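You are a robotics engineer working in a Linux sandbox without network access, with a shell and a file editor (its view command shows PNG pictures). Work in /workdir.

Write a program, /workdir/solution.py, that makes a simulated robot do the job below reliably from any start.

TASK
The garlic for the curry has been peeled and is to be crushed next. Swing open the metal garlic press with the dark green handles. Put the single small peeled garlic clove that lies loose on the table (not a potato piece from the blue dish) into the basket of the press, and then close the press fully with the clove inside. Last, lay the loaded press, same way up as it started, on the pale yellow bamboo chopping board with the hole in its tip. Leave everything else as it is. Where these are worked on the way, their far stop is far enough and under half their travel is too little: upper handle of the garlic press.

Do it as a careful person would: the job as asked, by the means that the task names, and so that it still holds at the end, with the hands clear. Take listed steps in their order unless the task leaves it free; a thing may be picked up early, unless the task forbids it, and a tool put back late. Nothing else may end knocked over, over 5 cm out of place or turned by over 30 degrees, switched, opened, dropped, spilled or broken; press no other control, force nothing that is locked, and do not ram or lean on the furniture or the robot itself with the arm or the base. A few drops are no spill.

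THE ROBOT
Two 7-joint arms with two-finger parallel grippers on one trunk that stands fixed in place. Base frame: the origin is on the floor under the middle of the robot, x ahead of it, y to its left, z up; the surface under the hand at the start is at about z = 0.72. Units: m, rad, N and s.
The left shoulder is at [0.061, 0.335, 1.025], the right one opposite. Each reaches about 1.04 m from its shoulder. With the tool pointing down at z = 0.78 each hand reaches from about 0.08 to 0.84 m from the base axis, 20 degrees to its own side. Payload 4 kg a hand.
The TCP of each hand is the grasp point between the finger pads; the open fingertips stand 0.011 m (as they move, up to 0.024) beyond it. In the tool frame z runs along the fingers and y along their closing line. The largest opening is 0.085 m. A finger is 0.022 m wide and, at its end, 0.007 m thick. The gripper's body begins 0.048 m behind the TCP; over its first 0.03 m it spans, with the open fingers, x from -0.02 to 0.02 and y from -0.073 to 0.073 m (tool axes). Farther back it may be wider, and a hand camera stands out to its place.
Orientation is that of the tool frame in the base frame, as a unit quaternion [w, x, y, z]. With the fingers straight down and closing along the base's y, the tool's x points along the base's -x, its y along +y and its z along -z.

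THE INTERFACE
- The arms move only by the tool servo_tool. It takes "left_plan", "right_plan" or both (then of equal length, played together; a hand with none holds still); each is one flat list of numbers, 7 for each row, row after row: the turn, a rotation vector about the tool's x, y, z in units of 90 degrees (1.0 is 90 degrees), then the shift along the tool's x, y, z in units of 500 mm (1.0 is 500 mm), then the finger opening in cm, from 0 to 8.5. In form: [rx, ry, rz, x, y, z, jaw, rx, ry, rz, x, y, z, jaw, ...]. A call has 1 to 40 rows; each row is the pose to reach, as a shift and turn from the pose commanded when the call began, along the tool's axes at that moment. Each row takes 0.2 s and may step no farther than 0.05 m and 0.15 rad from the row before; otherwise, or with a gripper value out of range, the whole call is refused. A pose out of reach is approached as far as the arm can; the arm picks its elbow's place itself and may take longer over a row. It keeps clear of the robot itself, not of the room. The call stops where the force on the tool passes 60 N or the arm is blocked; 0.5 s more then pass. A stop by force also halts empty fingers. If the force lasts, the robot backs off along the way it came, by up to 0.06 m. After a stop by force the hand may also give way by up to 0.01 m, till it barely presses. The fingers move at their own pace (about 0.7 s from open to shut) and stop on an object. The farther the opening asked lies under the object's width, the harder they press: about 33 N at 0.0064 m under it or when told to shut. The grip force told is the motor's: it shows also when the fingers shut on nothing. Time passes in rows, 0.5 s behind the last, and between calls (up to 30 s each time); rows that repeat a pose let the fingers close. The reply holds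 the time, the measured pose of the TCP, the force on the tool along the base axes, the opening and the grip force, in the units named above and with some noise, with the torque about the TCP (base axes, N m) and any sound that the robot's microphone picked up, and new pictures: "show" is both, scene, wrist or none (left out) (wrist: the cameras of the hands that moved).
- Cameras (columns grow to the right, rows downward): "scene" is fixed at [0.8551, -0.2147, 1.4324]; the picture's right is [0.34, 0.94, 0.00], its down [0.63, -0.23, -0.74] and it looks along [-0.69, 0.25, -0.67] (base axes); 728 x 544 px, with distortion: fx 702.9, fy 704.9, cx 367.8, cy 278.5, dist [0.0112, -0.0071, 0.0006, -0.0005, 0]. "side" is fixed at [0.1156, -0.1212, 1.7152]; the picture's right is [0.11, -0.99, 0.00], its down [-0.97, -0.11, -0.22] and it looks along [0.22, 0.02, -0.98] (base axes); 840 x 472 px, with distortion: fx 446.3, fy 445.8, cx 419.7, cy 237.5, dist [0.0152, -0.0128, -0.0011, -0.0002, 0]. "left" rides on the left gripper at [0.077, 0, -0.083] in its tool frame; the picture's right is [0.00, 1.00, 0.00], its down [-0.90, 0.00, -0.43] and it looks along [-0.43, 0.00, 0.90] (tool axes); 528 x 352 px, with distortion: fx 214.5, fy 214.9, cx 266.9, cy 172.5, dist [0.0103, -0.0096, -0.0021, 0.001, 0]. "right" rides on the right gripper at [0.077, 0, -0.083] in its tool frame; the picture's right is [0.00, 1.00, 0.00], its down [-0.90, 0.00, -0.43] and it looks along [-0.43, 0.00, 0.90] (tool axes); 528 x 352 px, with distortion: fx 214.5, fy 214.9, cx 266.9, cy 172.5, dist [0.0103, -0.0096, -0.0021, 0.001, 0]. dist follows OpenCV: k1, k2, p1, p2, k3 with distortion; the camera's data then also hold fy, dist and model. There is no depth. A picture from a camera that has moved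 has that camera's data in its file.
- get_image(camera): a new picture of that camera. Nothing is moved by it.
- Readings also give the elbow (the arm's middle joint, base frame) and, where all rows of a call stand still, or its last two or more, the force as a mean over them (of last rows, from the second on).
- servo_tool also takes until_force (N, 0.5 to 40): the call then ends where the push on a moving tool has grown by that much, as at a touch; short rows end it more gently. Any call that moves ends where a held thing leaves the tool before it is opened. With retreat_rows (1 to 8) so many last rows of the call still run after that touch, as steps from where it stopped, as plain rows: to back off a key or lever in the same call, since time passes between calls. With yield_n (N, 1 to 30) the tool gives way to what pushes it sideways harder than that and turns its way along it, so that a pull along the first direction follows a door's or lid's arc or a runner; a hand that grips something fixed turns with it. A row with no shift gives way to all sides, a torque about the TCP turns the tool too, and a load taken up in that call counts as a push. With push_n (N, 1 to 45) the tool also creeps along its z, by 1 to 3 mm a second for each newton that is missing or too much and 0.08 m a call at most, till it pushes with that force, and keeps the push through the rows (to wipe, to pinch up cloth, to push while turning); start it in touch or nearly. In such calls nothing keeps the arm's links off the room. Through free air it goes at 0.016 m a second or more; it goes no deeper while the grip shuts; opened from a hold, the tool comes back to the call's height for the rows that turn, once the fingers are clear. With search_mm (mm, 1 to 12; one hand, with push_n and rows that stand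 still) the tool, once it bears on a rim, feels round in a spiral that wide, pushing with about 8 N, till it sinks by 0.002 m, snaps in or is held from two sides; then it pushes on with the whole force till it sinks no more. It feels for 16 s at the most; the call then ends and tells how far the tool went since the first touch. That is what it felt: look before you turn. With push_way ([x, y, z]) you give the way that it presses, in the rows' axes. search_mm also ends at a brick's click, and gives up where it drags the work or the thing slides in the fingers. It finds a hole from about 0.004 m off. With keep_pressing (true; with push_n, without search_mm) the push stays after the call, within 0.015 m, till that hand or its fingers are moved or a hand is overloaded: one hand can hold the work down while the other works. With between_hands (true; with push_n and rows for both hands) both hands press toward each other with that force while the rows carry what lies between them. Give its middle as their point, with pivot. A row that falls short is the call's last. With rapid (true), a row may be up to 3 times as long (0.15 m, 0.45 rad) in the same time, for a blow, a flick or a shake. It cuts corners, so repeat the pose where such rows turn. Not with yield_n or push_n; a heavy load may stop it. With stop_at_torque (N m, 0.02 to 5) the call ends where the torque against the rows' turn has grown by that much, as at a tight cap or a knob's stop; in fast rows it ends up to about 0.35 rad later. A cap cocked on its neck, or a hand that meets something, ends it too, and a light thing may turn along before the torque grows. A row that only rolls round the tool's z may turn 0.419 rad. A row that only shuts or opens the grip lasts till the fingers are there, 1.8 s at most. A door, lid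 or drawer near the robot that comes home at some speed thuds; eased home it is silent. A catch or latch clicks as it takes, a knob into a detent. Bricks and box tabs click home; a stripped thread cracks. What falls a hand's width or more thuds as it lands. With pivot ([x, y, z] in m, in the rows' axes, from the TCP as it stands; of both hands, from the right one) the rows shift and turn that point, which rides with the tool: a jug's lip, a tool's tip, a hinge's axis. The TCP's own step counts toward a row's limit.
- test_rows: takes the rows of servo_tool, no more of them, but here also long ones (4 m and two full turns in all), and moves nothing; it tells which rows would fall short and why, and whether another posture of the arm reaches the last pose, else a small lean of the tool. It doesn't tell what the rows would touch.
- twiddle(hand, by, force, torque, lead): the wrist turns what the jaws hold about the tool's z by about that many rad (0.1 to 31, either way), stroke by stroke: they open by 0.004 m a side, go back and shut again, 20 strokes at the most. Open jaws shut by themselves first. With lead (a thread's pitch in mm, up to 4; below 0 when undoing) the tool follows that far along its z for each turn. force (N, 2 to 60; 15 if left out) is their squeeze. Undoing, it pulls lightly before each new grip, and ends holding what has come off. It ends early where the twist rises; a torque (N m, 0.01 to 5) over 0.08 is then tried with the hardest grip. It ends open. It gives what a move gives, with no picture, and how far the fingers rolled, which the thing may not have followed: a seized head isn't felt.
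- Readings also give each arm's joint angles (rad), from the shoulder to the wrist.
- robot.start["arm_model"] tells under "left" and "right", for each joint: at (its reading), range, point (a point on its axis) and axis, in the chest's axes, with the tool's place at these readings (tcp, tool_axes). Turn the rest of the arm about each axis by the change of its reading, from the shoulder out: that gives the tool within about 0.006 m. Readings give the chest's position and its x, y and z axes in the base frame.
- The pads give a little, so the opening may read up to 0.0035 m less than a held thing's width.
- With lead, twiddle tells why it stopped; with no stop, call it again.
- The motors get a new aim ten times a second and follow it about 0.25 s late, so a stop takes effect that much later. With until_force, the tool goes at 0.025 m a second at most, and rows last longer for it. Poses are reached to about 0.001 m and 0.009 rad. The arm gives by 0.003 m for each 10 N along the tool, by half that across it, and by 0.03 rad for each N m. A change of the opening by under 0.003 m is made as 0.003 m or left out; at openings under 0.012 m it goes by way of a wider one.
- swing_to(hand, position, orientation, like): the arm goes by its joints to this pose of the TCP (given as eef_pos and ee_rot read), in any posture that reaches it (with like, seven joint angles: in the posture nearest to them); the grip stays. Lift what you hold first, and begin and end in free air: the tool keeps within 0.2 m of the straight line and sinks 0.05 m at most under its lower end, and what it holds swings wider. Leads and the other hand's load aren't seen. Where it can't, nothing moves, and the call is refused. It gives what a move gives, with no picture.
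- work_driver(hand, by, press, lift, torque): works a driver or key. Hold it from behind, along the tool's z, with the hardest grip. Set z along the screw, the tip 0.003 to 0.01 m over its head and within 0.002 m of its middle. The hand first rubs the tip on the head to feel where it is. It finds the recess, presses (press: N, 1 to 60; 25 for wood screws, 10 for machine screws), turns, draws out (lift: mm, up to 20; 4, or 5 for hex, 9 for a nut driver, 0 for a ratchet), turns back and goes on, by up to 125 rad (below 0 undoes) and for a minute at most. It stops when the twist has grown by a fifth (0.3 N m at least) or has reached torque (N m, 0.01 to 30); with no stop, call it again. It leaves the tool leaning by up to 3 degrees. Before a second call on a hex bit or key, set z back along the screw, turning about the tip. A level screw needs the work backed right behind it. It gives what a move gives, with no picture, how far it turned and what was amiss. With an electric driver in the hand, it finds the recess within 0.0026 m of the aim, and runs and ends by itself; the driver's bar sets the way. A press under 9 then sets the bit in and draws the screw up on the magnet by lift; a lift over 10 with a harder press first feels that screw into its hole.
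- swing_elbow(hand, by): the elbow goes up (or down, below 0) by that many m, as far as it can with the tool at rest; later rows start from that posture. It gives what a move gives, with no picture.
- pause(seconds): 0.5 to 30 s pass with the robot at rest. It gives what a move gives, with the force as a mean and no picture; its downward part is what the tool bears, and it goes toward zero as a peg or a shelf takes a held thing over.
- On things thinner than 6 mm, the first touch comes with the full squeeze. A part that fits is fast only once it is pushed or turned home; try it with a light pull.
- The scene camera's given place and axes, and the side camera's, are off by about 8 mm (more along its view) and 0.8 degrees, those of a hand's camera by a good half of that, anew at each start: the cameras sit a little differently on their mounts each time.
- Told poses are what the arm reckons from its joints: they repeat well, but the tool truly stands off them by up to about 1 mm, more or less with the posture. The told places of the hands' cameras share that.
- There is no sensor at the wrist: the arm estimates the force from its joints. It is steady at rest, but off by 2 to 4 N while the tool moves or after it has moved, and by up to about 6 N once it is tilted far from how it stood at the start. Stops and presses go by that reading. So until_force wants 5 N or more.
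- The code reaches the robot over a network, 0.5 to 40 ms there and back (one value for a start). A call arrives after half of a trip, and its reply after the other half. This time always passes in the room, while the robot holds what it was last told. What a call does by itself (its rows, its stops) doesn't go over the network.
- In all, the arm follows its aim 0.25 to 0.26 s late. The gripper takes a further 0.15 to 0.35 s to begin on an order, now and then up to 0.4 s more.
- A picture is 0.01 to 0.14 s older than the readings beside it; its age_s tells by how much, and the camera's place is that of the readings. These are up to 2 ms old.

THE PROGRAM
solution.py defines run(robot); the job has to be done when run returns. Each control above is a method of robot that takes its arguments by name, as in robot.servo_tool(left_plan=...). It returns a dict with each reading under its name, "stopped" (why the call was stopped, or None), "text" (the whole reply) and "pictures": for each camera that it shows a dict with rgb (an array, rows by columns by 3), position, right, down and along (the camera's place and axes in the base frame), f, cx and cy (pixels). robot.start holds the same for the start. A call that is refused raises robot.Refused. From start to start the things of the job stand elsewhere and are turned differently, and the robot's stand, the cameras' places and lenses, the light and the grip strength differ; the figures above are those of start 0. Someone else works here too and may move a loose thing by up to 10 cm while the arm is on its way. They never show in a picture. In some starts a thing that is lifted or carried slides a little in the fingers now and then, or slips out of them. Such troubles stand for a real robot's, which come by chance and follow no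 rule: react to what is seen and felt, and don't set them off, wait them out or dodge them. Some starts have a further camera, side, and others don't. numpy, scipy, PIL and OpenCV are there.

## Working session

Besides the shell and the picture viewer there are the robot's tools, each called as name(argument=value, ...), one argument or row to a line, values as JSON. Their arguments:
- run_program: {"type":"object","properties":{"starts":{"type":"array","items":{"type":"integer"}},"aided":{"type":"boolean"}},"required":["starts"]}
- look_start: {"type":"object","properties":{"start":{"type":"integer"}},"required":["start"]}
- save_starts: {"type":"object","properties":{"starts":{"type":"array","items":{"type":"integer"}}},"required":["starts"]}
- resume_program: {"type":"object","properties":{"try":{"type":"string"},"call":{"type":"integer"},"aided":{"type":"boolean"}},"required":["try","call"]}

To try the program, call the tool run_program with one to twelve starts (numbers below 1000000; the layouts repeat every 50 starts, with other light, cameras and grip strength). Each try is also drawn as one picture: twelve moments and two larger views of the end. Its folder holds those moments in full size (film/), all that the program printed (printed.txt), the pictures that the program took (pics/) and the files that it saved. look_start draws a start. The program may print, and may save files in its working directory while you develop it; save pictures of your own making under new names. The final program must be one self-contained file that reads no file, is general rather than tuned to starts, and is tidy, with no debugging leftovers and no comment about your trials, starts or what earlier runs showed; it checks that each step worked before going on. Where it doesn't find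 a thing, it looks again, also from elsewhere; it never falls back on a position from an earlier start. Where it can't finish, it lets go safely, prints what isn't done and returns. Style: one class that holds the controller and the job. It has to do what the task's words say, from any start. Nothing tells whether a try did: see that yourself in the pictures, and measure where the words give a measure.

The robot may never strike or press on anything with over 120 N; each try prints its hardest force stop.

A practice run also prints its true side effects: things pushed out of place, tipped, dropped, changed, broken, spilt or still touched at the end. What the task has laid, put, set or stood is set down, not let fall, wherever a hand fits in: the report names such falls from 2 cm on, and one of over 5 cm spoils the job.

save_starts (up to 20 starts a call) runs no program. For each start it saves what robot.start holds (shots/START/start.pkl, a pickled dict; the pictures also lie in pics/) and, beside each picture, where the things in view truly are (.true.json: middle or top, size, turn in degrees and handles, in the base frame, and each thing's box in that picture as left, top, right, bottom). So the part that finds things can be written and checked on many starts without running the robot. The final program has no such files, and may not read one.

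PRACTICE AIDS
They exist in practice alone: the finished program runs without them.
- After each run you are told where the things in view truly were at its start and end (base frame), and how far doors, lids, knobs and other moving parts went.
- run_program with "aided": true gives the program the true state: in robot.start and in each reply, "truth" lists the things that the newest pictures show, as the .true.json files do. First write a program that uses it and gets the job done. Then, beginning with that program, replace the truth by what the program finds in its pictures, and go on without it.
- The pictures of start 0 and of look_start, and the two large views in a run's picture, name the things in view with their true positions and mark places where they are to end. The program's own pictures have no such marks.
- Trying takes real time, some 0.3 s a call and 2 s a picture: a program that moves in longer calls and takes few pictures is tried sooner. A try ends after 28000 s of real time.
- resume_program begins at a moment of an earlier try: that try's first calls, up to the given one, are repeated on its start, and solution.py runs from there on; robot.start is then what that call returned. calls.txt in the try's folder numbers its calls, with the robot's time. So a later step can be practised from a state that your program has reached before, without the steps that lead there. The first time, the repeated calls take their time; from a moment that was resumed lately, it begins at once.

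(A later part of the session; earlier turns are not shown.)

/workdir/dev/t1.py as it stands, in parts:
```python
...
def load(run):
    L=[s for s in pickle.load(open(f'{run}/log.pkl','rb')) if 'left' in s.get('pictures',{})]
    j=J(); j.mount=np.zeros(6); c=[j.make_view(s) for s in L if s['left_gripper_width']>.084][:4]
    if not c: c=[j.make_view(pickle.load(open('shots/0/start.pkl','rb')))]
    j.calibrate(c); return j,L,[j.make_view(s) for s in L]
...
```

View /tmp/t.png

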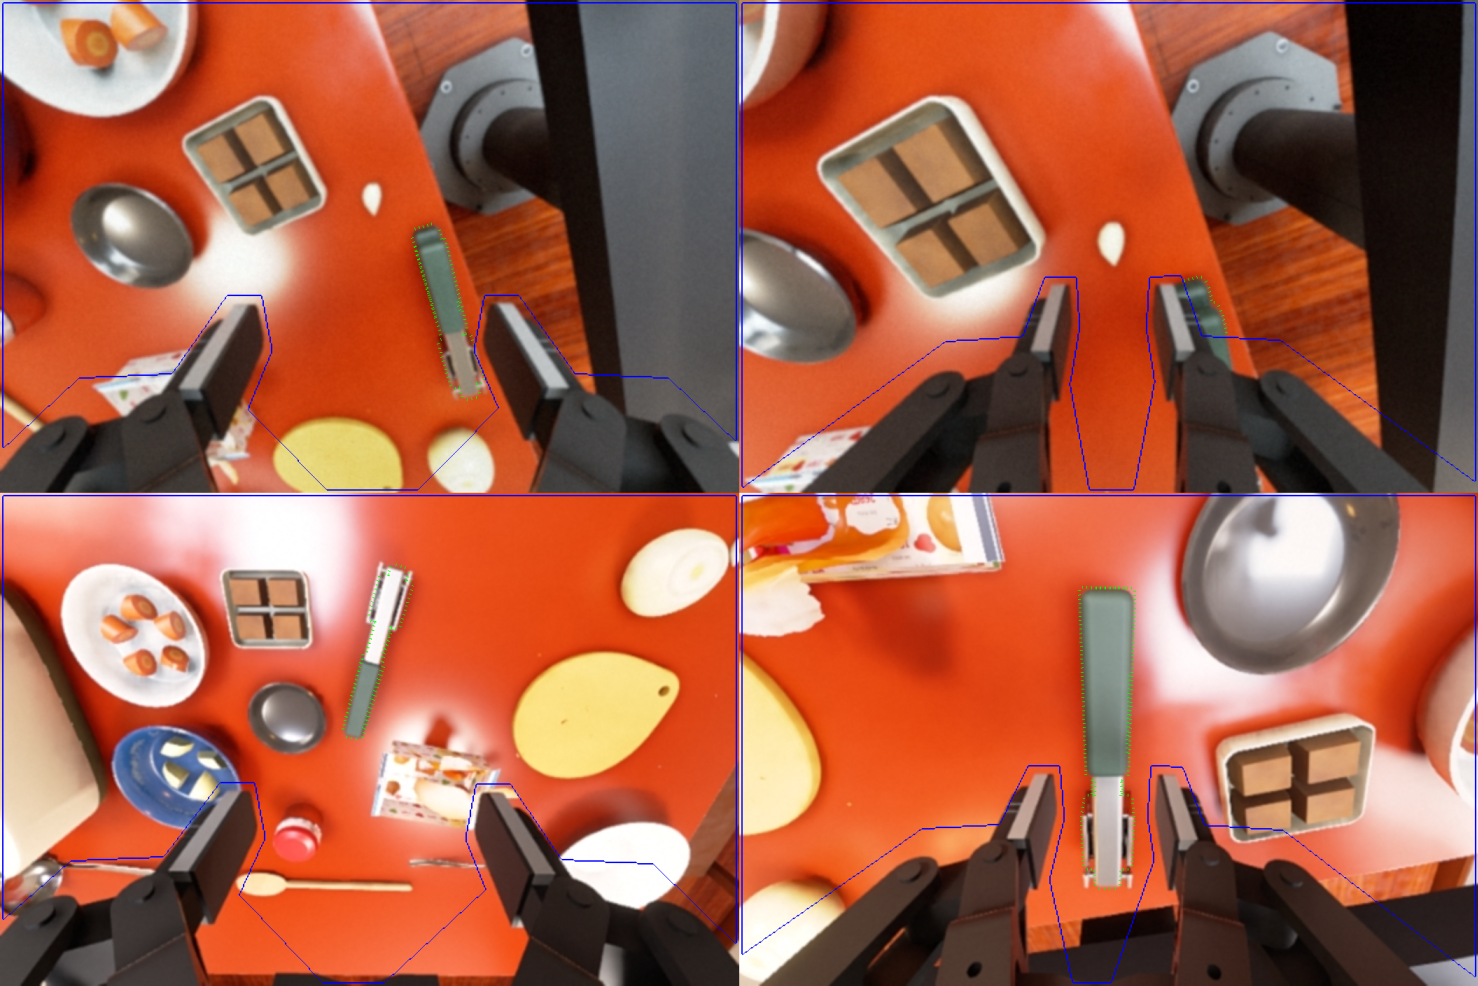

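```bash
cd /workdir; ls; ls src dev runs | head -100; cat src/a_head.py; cat src/c_see.py
```

```text
dev
pics
runs
shots
solution.py
src
start0
dev:
base.py
camvar.py
e1.py
e10.py
e11.py
e12.py
e13.py
e2.py
e3.py
e4.py
e5.py
e6.py
e7.py
e8.py
e9.py
edge.py
fing0.py
fing1.py
fing2.py
geo.py
ik1.py
lay.py
meas.py
mont.py
summ.py
t1.py
tile.py

runs:
003_start0
004_start0
005_start0
006_start0
007_start0
008_start0
009_start6
010_start0
011_start0
012_start0
013_start0
014_start0
015_start0
016_start0
017_start0
018_start0
019_start0
020_start11
020_start15
020_start2
020_start23
020_start36
020_start8

src:
a_head.py
c_see.py
"""Open a garlic press, load it with a clove, close it and lay it on the chopping board.

The left arm does all the work and sees with its own hand camera. The press is first turned to
where the arm can follow the whole swing of the upper handle with a firm grip. A press pose is
(x, y, heading, opening): the place of the hinge, the way from there to the tips of the handles
and the angle of the upper handle. Heights are counted from the table top.
"""
from types import SimpleNamespace

import cv2
import numpy as np
from scipy import ndimage
from scipy.spatial.transform import Rotation

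UP = np.array([0.0, 0.0, 1.0])
TABLE = 0.72

# The hand camera's nominal mount in the tool frame; the axes' columns are right, down, along.
MOUNT = np.array([0.0768, 0.0, -0.0827])
MOUNT_AXES = np.array([[0.0, -0.9026, -0.4305], [1.0, 0.0, 0.0], [0.0, -0.4305, 0.9026]])

# The press: its parts as (on the upper handle, from, to, half width, bottom, top, chamfer).
PARTS = [(True, 0.0875, 0.179, 0.011, 0.026, 0.038, 0.002),
         (False, 0.0875, 0.179, 0.011, 0.001, 0.013, 0.002),
         (True, -0.0035, 0.0875, 0.008, 0.027, 0.034, 0.001),
         (False, 0.049, 0.0875, 0.008, 0.004, 0.010, 0.001),
         (False, 0.006, 0.049, 0.016, 0.002, 0.026, 0.0005)]
HINGE_HEIGHT = 0.030
PRESS_LENGTH = 0.179
WIDE_OPEN = np.radians(125)
BASKET = 0.028
RIM_HEIGHT = 0.026

# The board: a round body that runs out into a tip with a hole.
BOARD_HEIGHT = 0.010
BOARD_RADIUS = 0.085
BOARD_HOLE = 0.095

# The part of the table that is mapped: lower corner, size and cell, in the base frame.
MAP_CORNER = np.array([0.10, -0.42])
MAP_SIZE = np.array([0.70, 0.92])
CELL = 0.003


def turn(axis, angle):
    return Rotation.from_rotvec(np.asarray(axis, float) * angle).as_matrix()


def pointing_down(yaw):
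    """Tool axes with the fingers straight down; the camera stands on the side away from yaw."""
    return turn(UP, yaw) @ np.diag([-1.0, 1.0, -1.0])


def way(yaw):
    return np.stack([np.cos(yaw), np.sin(yaw)], -1)


def wrap(angle, period=2 * np.pi):
    return (angle + period / 2) % period - period / 2


def at_height(place, height):
    place = np.asarray(place, float)
    return np.concatenate([place[..., :2], np.full(place.shape[:-1] + (1,), TABLE + height)], -1)


def finger_reach(opening):
    """How far the fingertips stand beyond the TCP; they run on links, so it varies."""
    def link(width):
        return np.sqrt(0.05715 ** 2 - (width / 2 - 0.0053) ** 2)
    return 0.011 + link(opening) - link(0.085)


def sample(image, pixels):
    return ndimage.map_coordinates(image, [pixels[..., 1], pixels[..., 0]], order=1, mode="nearest")


    # ---------------------------------------------------------------- the camera

    def make_view(self, reply):
        """The left picture of a reply, with its camera and the pixels that the fingers leave free."""
        picture = reply["pictures"]["left"]
        told = np.stack([picture["right"], picture["down"], picture["along"]], 1)
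        rgb = cv2.GaussianBlur(picture["rgb"].astype(np.float32), (0, 0), 0.7)
        view = SimpleNamespace(
            rgb=rgb, glow=1.7 * rgb[..., 0] - 0.7 * rgb[..., 2], picture=picture,
            tcp=np.array(reply["left_eef_pos"]), tool=told @ MOUNT_AXES.T,
            jaw=reply["left_gripper_width"])
        view.free = self.beside_gripper(view)
        return view

    def project_tool(self, view, points, mount):
        """Pixels of points in the tool frame; mount is the camera's offset (m) and twist (rad)."""
        axes = MOUNT_AXES @ Rotation.from_rotvec(mount[3:]).as_matrix()
        seen = (points - MOUNT - MOUNT_AXES @ mount[:3]) @ axes
        depth = np.maximum(seen[..., 2], 0.005)
        x, y = seen[..., 0] / depth, seen[..., 1] / depth
        picture = view.picture
        k1, k2, p1, p2, k3 = picture.get("dist", np.zeros(5))
        r2 = np.minimum(x * x + y * y, 3.0)
        gain = 1 + r2 * (k1 + r2 * (k2 + r2 * k3))
        near = r2 < 3.0
        column = x * gain + near * (2 * p1 * x * y + p2 * (r2 + 2 * x * x))
        row = y * gain + near * (2 * p2 * x * y + p1 * (r2 + 2 * y * y))
        return np.stack([picture["f"] * column + picture["cx"],
                         picture.get("fy", picture["f"]) * row + picture["cy"]], -1)

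    def project(self, view, points):
        return self.project_tool(view, (points - view.tcp) @ view.tool, self.mount)

    @staticmethod
    def cover(mask, pixels, value):
        hull = cv2.convexHull(np.round(np.clip(pixels, -4000, 4000)).astype(np.int32))
        cv2.fillConvexPoly(mask, hull, value)

    def beside_gripper(self, view):
        inner, tip = view.jaw / 2, finger_reach(view.jaw)
        finger = [(0.012, inner + y, tip + z) for y in (-0.001, 0.009) for z in (0.001, -0.04)]
        links = [(0.014, inner - 0.001, tip - 0.034), (0.014, inner + 0.03, tip - 0.036),
                 (0.02, inner - 0.002, tip - 0.04), (0.02, 0.003, -0.055), (0.014, 0.075, -0.065)]
        free = np.ones(view.glow.shape, np.uint8)
        for part in (np.array(finger), np.array(links)):
            for side in (1, -1):
                corners = np.vstack([part * [1, side, 1], part * [-1, side, 1]])
                self.cover(free, self.project_tool(view, corners, self.mount), 0)
        free = cv2.erode(free, np.ones((5, 5), np.uint8), borderValue=0)
        return free.astype(np.float32)

    def from_above(self, view, image, height, corner=MAP_CORNER, size=MAP_SIZE, cell=CELL):
        """A picture laid onto a level plane, indexed [x, y], and which cells it really shows."""
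        x, y = (corner[k] + np.arange(0, size[k], cell) for k in (0, 1))
        places = np.stack(np.meshgrid(x, y, indexing="ij"), -1)
        pixels = self.project(view, at_height(places, height)).astype(np.float32)
        return (cv2.remap(image, pixels, None, cv2.INTER_LINEAR),
                cv2.remap(view.free, pixels, None, cv2.INTER_LINEAR) > 0.99)

    @staticmethod
    def redness(rgb):
        return (rgb[..., 0] - rgb[..., 1]) / (rgb[..., 0] + rgb[..., 1] + 20)

    # ---------------------------------------------------------------- fitting outlines

    @staticmethod
    def edges_near(view, pixels, normals, reach):
        """Offsets along the normals to the sharpest dark-to-bright step, and its strength."""
        steps = np.arange(-reach, reach + 0.01, 0.5)
        line = pixels[:, None] + normals[:, None] * steps[:, None]
        half = 0.75 * normals[:, None]
        rise = sample(view.glow, line + half) - sample(view.glow, line - half)
        best, top = rise.argmax(1), rise.max(1)
        weight = np.clip(rise - 0.6 * top[:, None], 0, None) * (abs(steps - steps[best, None]) < 2)
        offsets = (weight * steps).sum(1) / (weight.sum(1) + 1e-9)
        return offsets, top * (best > 0) * (best < len(steps) - 1)

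    def snap(self, views, corners, outline, guess, spread, reaches):
        """Move a model's parameters until its outline lies on the pictures' edges.

        corners(view, parameters) gives the pixels of the model's corners; outline(view, pixels)
        gives points between pairs of corners as (first, second, share, outward normal). spread
        tells how far each parameter may plausibly be from the guess.
        """
        values = np.array(guess, float)
        for reach in reaches:
            slopes, gaps, weights = [], [], []
            for view in views:
                pixels = corners(view, values)
                first, second, share, normals = outline(view, pixels)
                moved = [corners(view, values + nudge) for nudge in 1e-5 * np.eye(len(values))]
                points = [p[first] * (1 - share) + p[second] * share for p in [pixels] + moved]
                offsets, strength = self.edges_near(view, points[0], normals, reach)
                slopes.append(np.stack([((p - points[0]) * normals).sum(1) / 1e-5 for p in points[1:]], 1))
                gaps.append(offsets)
                weights.append(np.clip(strength / 40, 0, 1) ** 2)
            slopes, gaps, weights = np.vstack(slopes), np.concatenate(gaps), np.concatenate(weights)
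            change, stiffness = np.zeros(len(values)), 1 / np.square(spread)
            for _ in range(6):
                trust = weights / (1 + np.square((gaps - slopes @ change) / (0.25 * reach)))
                change = np.linalg.solve(slopes.T @ (slopes * trust[:, None]) + np.diag(stiffness),
                                         slopes.T @ (trust * gaps) + stiffness * (guess - values))
            values += change
        return values

    def calibrate(self, views):
        """Find how the camera really sits on the hand, from the edges of the wide open fingers."""
        inner, outer, tip = 0.0423, 0.0502, finger_reach(0.085)
        ends = np.array([(0.0105, outer - 0.001, tip), (0.0105, inner + 0.002, tip),
                         (0.007, inner, tip + 0.0005), (-0.007, inner, tip + 0.0005),
                         (-0.0092, inner, tip - 0.006), (-0.0092, inner, tip - 0.032),
                         (0.0105, outer, tip - 0.008), (0.0105, outer, tip - 0.001)])
        ends = np.vstack([ends, (ends * [1, -1, 1])[::-1]])
        first = np.repeat(np.arange(0, len(ends), 2), 10)
        share = np.tile(np.linspace(0, 1, 10), len(ends) // 2)[:, None]

        def corners(view, mount):
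            return self.project_tool(view, ends, mount)

        def outline(view, pixels):
            along = pixels[first + 1] - pixels[first]
            return first, first + 1, share, along[:, ::-1] * [-1, 1] / np.hypot(*along.T)[:, None]

        shifts = np.mgrid[-10:11, -10:11, -18:19:2].reshape(3, -1).T * 0.001
        points = ends[first] * (1 - share) + ends[first + 1] * share
        pixels = self.project_tool(views[0], points - (shifts @ MOUNT_AXES.T)[:, None], np.zeros(6))
        normals = outline(views[0], corners(views[0], np.zeros(6)))[3]
        contrast = sum(np.clip(sample(view.glow, pixels + 2 * normals) - sample(view.glow, pixels - 2 * normals),
                               -20, 60).mean(1) for view in views)
        guess = np.r_[shifts[contrast.argmax()], 0, 0, 0]
        self.mount = self.snap(views, corners, outline, guess, [0.003] * 3 + [0.002] * 3, (3, 2, 2))
        for view in views:
            view.free = self.beside_gripper(view)

    # ---------------------------------------------------------------- seeing the press

    @staticmethod
    def press_corners(pose, floor=0.0):
        """The corners of the press's parts in the base frame, sixteen for each part."""
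        swing = turn([0, -1, 0], pose[3])
        parts = []
        for upper, start, end, half, bottom, top, cut in PARTS:
            section = [(half, bottom + cut), (half, top - cut), (half - cut, top), (half - cut, bottom)]
            part = np.array([(u, side * v, z - HINGE_HEIGHT) for u in (start, end)
                             for side in (1, -1) for v, z in section])
            parts.append(part @ swing.T if upper else part)
        return np.vstack(parts) @ turn(UP, pose[2]).T + at_height(pose, floor + HINGE_HEIGHT)

    def press_outline(self, view, pixels):
        """Points on the press's silhouette that neither it nor the gripper hides."""
        hulls = []
        for start in range(0, len(pixels), 16):
            part = pixels[start:start + 16].astype(np.float32)
            hulls.append(start + cv2.convexHull(part, returnPoints=False)[:, 0])
        first, second = np.concatenate(hulls), np.concatenate([np.roll(hull, -1) for hull in hulls])
        along = pixels[second] - pixels[first]
        length = np.hypot(*along.T) + 1e-9
        outward = along[:, ::-1] * [1, -1] / length[:, None]
        counts = np.minimum(length // 3, 80).astype(int)
        edge = np.repeat(np.arange(len(first)), counts)
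        share = np.concatenate([(np.arange(n) + 0.5) / max(n, 1) for n in counts])[:, None]
        points = pixels[first[edge]] + along[edge] * share
        keep = sample(view.free, points) > 0.99
        part_of = first // 16
        outside = ((points + 2 * outward[edge])[:, None] - pixels[first]) * outward
        for part in range(len(hulls)):
            hidden = (outside[:, part_of == part].sum(2) < 0).all(1)
            sleeve_end = (part_of[edge] < 2) & (part == part_of[edge] + 2)
            keep &= ~hidden | sleeve_end
        return first[edge][keep], second[edge][keep], share[keep], outward[edge][keep]

    def press_match(self, views, pose, floor):
        """Share of the press's outline that the pictures bear out; what is hidden counts little."""
        found = shown = 0.0
        for view in views:
            pixels = self.project(view, self.press_corners(pose, floor))
            first, second, share, normals = self.press_outline(view, pixels)
            points = pixels[first] * (1 - share) + pixels[second] * share
            offsets, strength = self.edges_near(view, points, normals, 2.5)
            found += (np.clip(strength / 30, 0, 1) * (abs(offsets) < 1.6)).sum()
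            shown += len(points)
        return found / (shown + 15)

    def fit_press(self, views, guess, floor=0.0, swings=False):
        def corners(view, pose):
            return self.project(view, self.press_corners(pose, floor))

        spread = [0.02, 0.02, 0.2, 0.2 if swings else 1e-4]
        pose = self.snap(views, corners, self.press_outline, guess, spread, (8, 5, 3, 2))
        return pose, self.press_match(views, pose, floor)

    def press_candidates(self, view, height):
        """Places and headings where a dark bar with a paler head stands out from the table."""
        glow, shown = self.from_above(view, view.glow, height)
        if not shown.any():
            return []
        dark = np.clip(1 - glow / np.percentile(glow[shown], 70), 0, 0.6) * shown
        reach = int(0.1 / CELL)
        x, y = np.mgrid[-reach:reach + 1, -reach:reach + 1] * CELL
        best, headings = np.zeros(dark.shape), np.zeros(dark.shape)
        for heading in np.radians(np.arange(0, 360, 5)):
            u = x * np.cos(heading) + y * np.sin(heading) + PRESS_LENGTH / 2
            v = y * np.cos(heading) - x * np.sin(heading)
            length = (u > 0) * (u < PRESS_LENGTH) * np.where(u > PRESS_LENGTH / 2, 2.0, 1.0)
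            bands = [length * (abs(v - middle) < 0.006) for middle in (0, 0.024, -0.024)]
            bar, left, right = (cv2.filter2D(dark, -1, band / band.sum()) for band in bands)
            score = bar - np.maximum(left, right)
            headings[score > best] = heading
            best = np.maximum(best, score)
        candidates = []
        peaks = np.argwhere((best == ndimage.maximum_filter(best, 15)) & (best > 0.12))
        for peak in sorted(map(tuple, peaks), key=lambda peak: -best[peak])[:3]:
            hinge = MAP_CORNER + np.array(peak) * CELL - way(headings[peak]) * PRESS_LENGTH / 2
            candidates.append(np.r_[hinge, headings[peak]])
        return candidates
```

```bash
cd /workdir; cat dev/base.py; cat dev/e7.py; cat dev/t1.py
```

```text
import numpy as np, pickle, os
from scipy.spatial.transform import Rotation as Rot

def quat_R(q): return Rot.from_quat([q[1],q[2],q[3],q[0]]).as_matrix()
def R_quat(R):
    q=Rot.from_matrix(R).as_quat(); return [float(q[3]),float(q[0]),float(q[1]),float(q[2])]
def Rz(a): return Rot.from_rotvec([0,0,a]).as_matrix()
def Rax(ax,a): return Rot.from_rotvec(np.asarray(ax,float)*a).as_matrix()
DOWN=np.diag([-1.,1,-1])
def down(yaw): return Rz(yaw)@DOWN

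class Dev:
    verbose=True
    def __init__(s,robot):
        s.r=robot; s.last=robot.start; s.log=[]
        s.cmd={h:s.pose(h) for h in('left','right')}
        s.jaw={h:min(8.5,100*s.last[h+'_gripper_width']) for h in('left','right')}
    def pose(s,h): return np.array(s.last[h+'_eef_pos']),quat_R(s.last[h+'_ee_rot'])
    def truth(s,rep=None):
        return {t['name']:t for t in (rep or s.last).get('truth',{}).get('things',[])} if isinstance((rep or s.last).get('truth'),dict) else {t['name']:t for t in (rep or s.last).get('truth',[])}
    def rows(s,h,poses):
        p0,R0=s.cmd[h]; out=[]
        for p,R,j in poses:
            out+=list(Rot.from_matrix(R0.T@R).as_rotvec()/(np.pi/2))+list(R0.T@(p-p0)/0.5)+[j]
        return [float(x) for x in out]
    def interp(s,a,b,j,step=0.03,rstep=0.12):
        (p0,R0),(p1,R1)=a,b
        rv=Rot.from_matrix(R0.T@R1).as_rotvec()
        n=max(1,int(np.ceil(max(np.linalg.norm(p1-p0)/step,np.linalg.norm(rv)/rstep))))
        return [(p0+(p1-p0)*k/n,R0@Rot.from_rotvec(rv*k/n).as_matrix(),j) for k in range(1,n+1)]
    def play(s,h,poses,**kw):
        for i in range(0,len(poses),40):
            ch=poses[i:i+40]
            k=dict(kw)
            if i+40<len(poses): k.pop('show',None)
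            s.last=s.r.servo_tool(**{h+'_plan':s.rows(h,ch)},**k)
            s.jaw[h]=ch[-1][2]
            s.cmd[h]=ch[-1][:2]
            if s.last['stopped']:
                print('STOP',s.last['stopped']); s.cmd[h]=s.pose(h); break
        p,R=s.pose(h)
        if s.verbose: print(h,'t',s.last['t'],'p',p,'err',np.round((p-poses[-1][0])*1000,1),'F',s.last[h+'_ft_force'],'w',s.last[h+'_gripper_width'],s.last[h+'_gripper_force'],'q',s.last[h+'_joint angles'])
        s.log.append(s.last)
        return s.last
    def go(s,h,p,R=None,j=None,step=0.03,rstep=0.12,**kw):
        R=s.cmd[h][1] if R is None else R
        j=s.jaw[h] if j is None else j
        return s.play(h,s.interp(s.cmd[h],(np.array(p,float),R),j,step,rstep),**kw)
    def grip(s,h,j,**kw):
        return s.play(h,[(*s.cmd[h],j)],**kw)
    def save(s): pickle.dump(s.log,open('log.pkl','wb'))
Z=np.array([0,0,1.])
def press_truth(d):
    T=d.truth(); P=T['garlic press']; H=T['upper handle of the garlic press']
    yaw=np.radians(P['yaw']); u=np.array([np.cos(yaw),np.sin(yaw),0])
    if d.verbose: print('   truth',P['centre'],P['yaw'],P['tilt'],H['pivot'],H['now'])
    if abs(H['now'])<30:
        u=np.array(H['handles'][0])-np.array(H['pivot']); u[2]=0; u/=np.linalg.norm(u); yaw=np.arctan2(u[1],u[0])
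    return np.array(H['pivot']),u,np.cross(Z,u),yaw,np.radians(H['now'])
def tip_reach(w):
    c=lambda w:np.sqrt(.05715**2-(w/2-.0053)**2)
    return .011+c(w)-c(.085)
def fork(piv,u,s,flip,th,eng,w=0.030,e=np.radians(42),r=0.15,lift=0.):
    v=np.cross(Z,u); a=u*np.cos(th)+Z*np.sin(th); n=-u*np.sin(th)+Z*np.cos(th)
    t=-s*v*np.cos(e)-Z*np.sin(e); y=np.cross(t,a); y/=np.linalg.norm(y); y*=np.sign(y@n)
    E=piv+a*r-n*0.004+v*0.011*(-np.sign(y@v))
    # keep the depth tied to the near edge
    N=piv+a*r-n*0.004+v*0.011*s
    F=N+y*((E-N)@y)+t*eng+y*lift
    Y=y*flip; R=np.stack([np.cross(Y,t),Y,t],1)
    return F+y*w/2-t*tip_reach(w),R
def tipfork(piv,u,flip,th,eng,w=0.030,e=np.radians(45),lift=0.):
    v=np.cross(Z,u); a=u*np.cos(th)+Z*np.sin(th); n=-u*np.sin(th)+Z*np.cos(th)
    t=-u*np.cos(e)-Z*np.sin(e); y=-u*np.sin(e)+Z*np.cos(e)
    F=piv+a*0.178-n*0.004+t*eng+y*lift
    Y=y*flip; R=np.stack([np.cross(Y,t),Y,t],1)
    return F+y*w/2-t*tip_reach(w),R
def turn(d,h,p,y0,y1,j=None,step=0.03,rstep=0.14,**kw):
    p0=d.cmd[h][0]; p=np.array(p,float); j=d.jaw[h] if j is None else j
    n=max(1,int(np.ceil(max(np.linalg.norm(p-p0)/step,abs(y1-y0)/rstep))))
    d.play(h,[(p0+(p-p0)*k/n,down(y0+(y1-y0)*k/n),j) for k in range(1,n+1)],**kw); return y1
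def rep(d,tag):
    T=d.truth(); P=T['garlic press']; H=T['upper handle of the garlic press']; C=T.get('peeled garlic clove',{})
    L=d.last
    print(tag,'press',P['centre'],P['yaw'],P['tilt'],'piv',H['pivot'],H['now'],'clove',C.get('centre'),C.get('yaw'),'| w',L['left_gripper_width'],L['left_gripper_force'],'F',L['left_ft_force'],'q',L['left_joint angles'],'el',L['left_elbow'],'err',np.round((d.pose('left')[0]-d.cmd['left'][0])*1e3,1))
def run(robot):
    d=Dev(robot); h='left'; d.verbose=False
    d.go('right',[0.33,-0.52,1.12])
    B=np.array([t for t in robot.start['truth'] if t['name']=='bamboo chopping board' and 'top' in t][0]['top'])
    piv,u,v,yaw,th=press_truth(d)
    Y=np.radians(250)
    opts=[(abs(dl)+0.3*abs(y0+dl-Y),y0,y0+dl) for y0 in yaw+np.pi*np.arange(-2,3) for dl in (Y-yaw)%(2*np.pi)+np.array([0,-2*np.pi]) if -.2<y0<4.7 and -.2<y0+dl<4.7]
    _,y0,y1=min(opts)
    y=turn(d,h,piv+u*.102+Z*.10,0,y0,j=4.2,show='both'); rep(d,'over')
    d.last=robot.pause(seconds=2)
    for i in range(2):
        piv,u,v,yaw,th=press_truth(d); yn=y0+((yaw-y0+np.pi/2)%np.pi-np.pi/2); y1+=0; 
        y=turn(d,h,piv+u*.102+Z*.06,y,yn,show='wrist'); y0=yn
    y1=y0+((Y-yaw-(y1-y0)+np.pi)%(2*np.pi)-np.pi)+(y1-y0)
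    g=piv+u*.102; g[2]=.7475
    d.go(h,g,step=.012,show='wrist'); d.grip(h,1.2,show='wrist'); rep(d,'gripped')
    d.go(h,g+Z*.03,step=.01)
    W=B+np.array([-.125,-.2,0]); W[2]=.7475
    d.go(h,W+Z*.03,step=.02); y=turn(d,h,W+Z*.03,y,y1,show='both'); rep(d,'turned')
    d.go(h,W+Z*.0005,step=.008); d.grip(h,4.2); d.go(h,W+Z*.08,show='wrist'); rep(d,'placed')
    y=turn(d,h,W+Z*.08,y,Y,show='both')
    piv,u,v,yaw,th=press_truth(d)
    al=np.radians(48); r=.13
    def hand(th,back=0):
        R=Rax(v,al)@down(yaw); p=u*r+Z*0.003-R[:,2]*(0.015+back)
        M=Rax(v,-th); return piv+M@p,M@R
    d.go(h,*hand(0,.04),show='both'); rep(d,'pre')
    d.go(h,*hand(0),step=.01,show='wrist'); d.grip(h,1.2); rep(d,'hgrip')
    for a,b in((0,41),(41,82),(82,123)):
        d.play(h,[(*hand(np.radians(t)),1.2) for t in np.linspace(a,b,13)[1:]],show='both'); rep(d,'open%d'%b)
    d.grip(h,4.2); rep(d,'let go')
    top=np.radians(123)
    d.go(h,*hand(top,.05),step=.015,show='both'); rep(d,'back')
    d.go(h,piv-u*.13+Z*.24,down(yaw),show='both'); rep(d,'up')
    C=d.truth()['peeled garlic clove']; c=np.array(C['centre']); cy=np.radians(C['yaw'])
    yc=min([a for a in cy+np.pi*np.arange(-2,3) if -.2<a<4.7],key=lambda a:abs(a-1.22))
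    y=turn(d,h,[c[0],c[1],.98],Y,yc,j=3.5,show='wrist')
    d.go(h,c+Z*.08,show='wrist'); d.last=robot.pause(seconds=2)
    c=np.array(d.truth()['peeled garlic clove']['centre']); g=np.array([c[0],c[1],.72+.0025+tip_reach(.014)])
    d.go(h,g+Z*.03,show='wrist'); d.go(h,g,step=.01,show='wrist'); d.grip(h,0.9,show='wrist'); rep(d,'clove')
    d.go(h,g+Z*.06,step=.015,show='wrist'); rep(d,'lifted')
    piv,u,v,yaw,th=press_truth(d); yl=(yaw+np.pi)%(2*np.pi)
    b=piv+u*.028; b[2]=.72+.0275+tip_reach(.014)
    y=turn(d,h,b+u*.08+Z*.04,y,yl,show='wrist')
    d.go(h,b+Z*.02,show='both'); rep(d,'over basket')
    d.go(h,b,step=.005,show='both'); rep(d,'at rim')
    d.grip(h,2.2,show='wrist'); rep(d,'dropped')
    d.go(h,b+Z*.04+u*.03,show='wrist'); d.go(h,b+Z*.08+u*.08,j=4.2,show='wrist'); d.go(h,b+Z*.22+u*.08,show='wrist')
    y=turn(d,h,piv-u*.13+Z*.24,y,Y,show='wrist')
    piv,u,v,yaw,th=press_truth(d); top=th
    d.go(h,*hand(top,.05),show='both'); rep(d,'pre2')
    d.go(h,*hand(top),step=.01); d.grip(h,1.2); rep(d,'regrip')
    T=np.degrees(top)
    for a,b in((T,60),(60,12),(12,4),(4,0),(0,-1.5)):
        d.play(h,[(*hand(np.radians(t)),1.2) for t in np.linspace(a,b,2+int((a-b)/3.5))[1:]],show='wrist'); rep(d,'close%d'%b)
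    d.grip(h,4.2); d.go(h,*hand(0,.05),show='wrist'); rep(d,'closed')
    piv,u,v,yaw,th=press_truth(d); g=piv+u*.102; g[2]=.7475
    d.go(h,g+Z*.06,down(yaw),show='wrist'); d.go(h,g,step=.012); d.grip(h,1.2); rep(d,'gripped')
    d.go(h,g+Z*.025,step=.01); e=B+np.array([-.005,.005,0]); e[2]=.7575
    d.go(h,e+Z*.015,step=.02,show='both'); d.go(h,e+Z*.0005,step=.005); d.grip(h,4.2); d.go(h,e+Z*.12,show='both'); rep(d,'end')
    d.save()
import sys,pickle,time,glob; sys.path.insert(0,'dev')
exec(open('src/a_head.py').read()+'class J:\n'+open('src/c_see.py').read())
np.set_printoptions(precision=1,suppress=True,linewidth=200)
def tp(s):
    T={t['name']:t for t in s['truth']}
    if 'upper handle of the garlic press' not in T or 'garlic press' not in T: return None
    H=T['upper handle of the garlic press']; u=np.array(H['handles'][0])-H['pivot']
    yaw=np.arctan2(u[1],u[0]) if H['now']<40 else np.arctan2(-u[1],-u[0]) if H['now']>120 else np.radians(T['garlic press']['yaw'])
    return np.array([*H['pivot'][:2],yaw,np.radians(H['now'])])
def err(p,t):
    d=p[:2]-t[:2]; return np.array([1e3*d@way(t[2]),1e3*d@way(t[2]+np.pi/2),np.degrees(wrap(p[2]-t[2])),np.degrees(p[3]-t[3])])
def load(run):
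    L=[s for s in pickle.load(open(f'{run}/log.pkl','rb')) if 'left' in s.get('pictures',{})]
    j=J(); j.mount=np.zeros(6); c=[j.make_view(s) for s in L if s['left_gripper_width']>.084][:4]
    if not c: c=[j.make_view(pickle.load(open('shots/0/start.pkl','rb')))]
    j.calibrate(c); return j,L,[j.make_view(s) for s in L]
def draw(j,v,p):
    im=cv2.resize(v.picture['rgb'],None,fx=2,fy=2); px=j.project(v,j.press_corners(p)); a,b,t,n=j.press_outline(v,px); P=px[a]*(1-t)+px[b]*t
    for q,m in zip(P,n): cv2.line(im,tuple(np.round(q*2+.5).astype(int)),tuple(np.round(q*2+.5+m*3).astype(int)),(0,255,0),1)
    e=cv2.resize(v.free,None,fx=2,fy=2); im[(e>.2)&(e<.8)]=(0,0,255); return im
if __name__=='__main__':
  ims=[]
  for run in sorted(glob.glob('runs/020*')):
    j,L,V=load(run); print(run,j.mount*1e3)
    for i,(s,v) in enumerate(zip(L,V)):
        t=tp(s)
        if t is None: continue
        t0=time.time(); C=j.press_candidates(v,.03); t1=time.time()
        R=[j.fit_press([v],np.r_[c,0]) for c in C]
        p,m=j.fit_press([v],t)
        print('  ',i,err(p,t),round(m,2),'|',' '.join(f'{err(p,t)[:3]} {m:.2f}' for p,m in R),round(t1-t0,2),round(time.time()-t1,2))
        if run.endswith('23') and i in(1,5) or run.endswith('t2') and i in (6,7): ims.append(draw(j,v,p))
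  cv2.imwrite('/tmp/t.png',cv2.resize(np.vstack([np.hstack(ims[:2]),np.hstack(ims[2:4])])[...,::-1],None,fx=.7,fy=.7,interpolation=cv2.INTER_AREA))
```

View /workdir/start0/pics/000_scene.png

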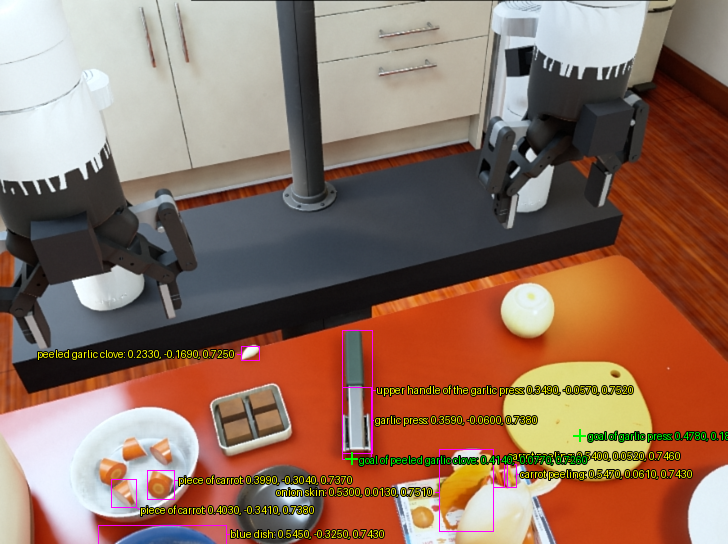

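```bash
cd /workdir; cat dev/tile.py; cat dev/e13.py | tail -40; ls runs/020_start2 runs/020_start2/pics; python3 - <<'E'
import pickle,numpy as np,cv2
ims=[]
for r in (2,11,36):
    L=[s for s in pickle.load(open(f'runs/020_start{r}/log.pkl','rb')) if 'left' in s.get('pictures',{})]
    ims.append(np.hstack([L[i]['pictures']['left']['rgb'] for i in (1,3,5)]))
cv2.imwrite('/tmp/t.png',np.vstack(ims)[...,::-1])
E
```

```text
import sys,cv2,numpy as np
# tile.py cols scale files...
cols=int(sys.argv[1]); sc=float(sys.argv[2]); ims=[]
for f in sys.argv[3:]:
    crop=None
    if ':' in f: f,c=f.split(':'); crop=[int(x) for x in c.split(',')]
    im=cv2.imread(f)
    if crop: im=im[crop[1]:crop[3],crop[0]:crop[2]]
    im=cv2.resize(im,None,fx=sc,fy=sc,interpolation=cv2.INTER_CUBIC)
    cv2.putText(im,'/'.join(f.split('/')[-3:]).replace('/pics',''),(5,16),0,0.5,(0,255,0),1); ims.append(im)
h=max(i.shape[0] for i in ims); w=max(i.shape[1] for i in ims)
ims=[cv2.copyMakeBorder(i,0,h-i.shape[0],0,w-i.shape[1],0) for i in ims]
while len(ims)%cols: ims.append(ims[0]*0)
cv2.imwrite('/tmp/t.png',np.vstack([np.hstack(ims[i:i+cols]) for i in range(0,len(ims),cols)]))
def turn(d,h,p,y0,y1,j=None,step=0.035,rstep=0.14,**kw):
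    p0=d.cmd[h][0]; p=np.array(p,float); j=d.jaw[h] if j is None else j
    n=max(1,int(np.ceil(max(np.linalg.norm(p-p0)/step,abs(y1-y0)/rstep))))
    P=[(p0+(p-p0)*k/n,down(y0+(y1-y0)*k/n),j) for k in range(1,n+1)]
    d.play(h,P+P[-1:],**kw); return y1
def run(robot):
    d=Dev(robot); h='left'; d.verbose=False; d.log.append(robot.start)
    d.go('right',[0.33,-0.52,1.12])
    for p in ((.45,-.08,1.0),(.33,.16,1.0),(.32,-.06,1.0)): turn(d,h,p,0,0,show='wrist')
    piv,u,v,yaw,th=press_truth(d)
    y0=min([a for a in yaw+np.pi*np.arange(-2,3) if -.2<a<4.7],key=lambda a:abs(a-2))
    x=down(y0)[:,0]
    y=turn(d,h,piv+u*.11-x*.02+Z*.13,0,y0,show='wrist')
    piv,u,v,yaw,th=press_truth(d)
    y=turn(d,h,piv+u*.102+Z*.065,y,y0,j=4.2,show='wrist')
    C=d.truth().get('peeled garlic clove')
    if C:
        c=np.array(C['centre']); cy=np.radians(C['yaw'])
        yc=min([a for a in cy+np.pi*np.arange(-2,3) if -.2<a<4.7],key=lambda a:abs(a-y))
        y=turn(d,h,c+Z*.16,y,yc,j=8.5,show='wrist')
        y=turn(d,h,c+Z*.075,y,yc,j=3.4,show='wrist')
    d.save()
runs/020_start2:
calls.txt
film
film.png
log.pkl
pics
printed.txt
solution.py

runs/020_start2/pics:
000_left.json
000_left.png
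000_right.json
000_right.png
000_scene.json
000_scene.png
000_side.json
000_side.png
002_left.json
002_left.png
004_left.json
004_left.png
005_left.json
005_left.png
006_left.json
006_left.png
008_left.json
008_left.png
009_left.json
009_left.png
010_left.json
010_left.png
```

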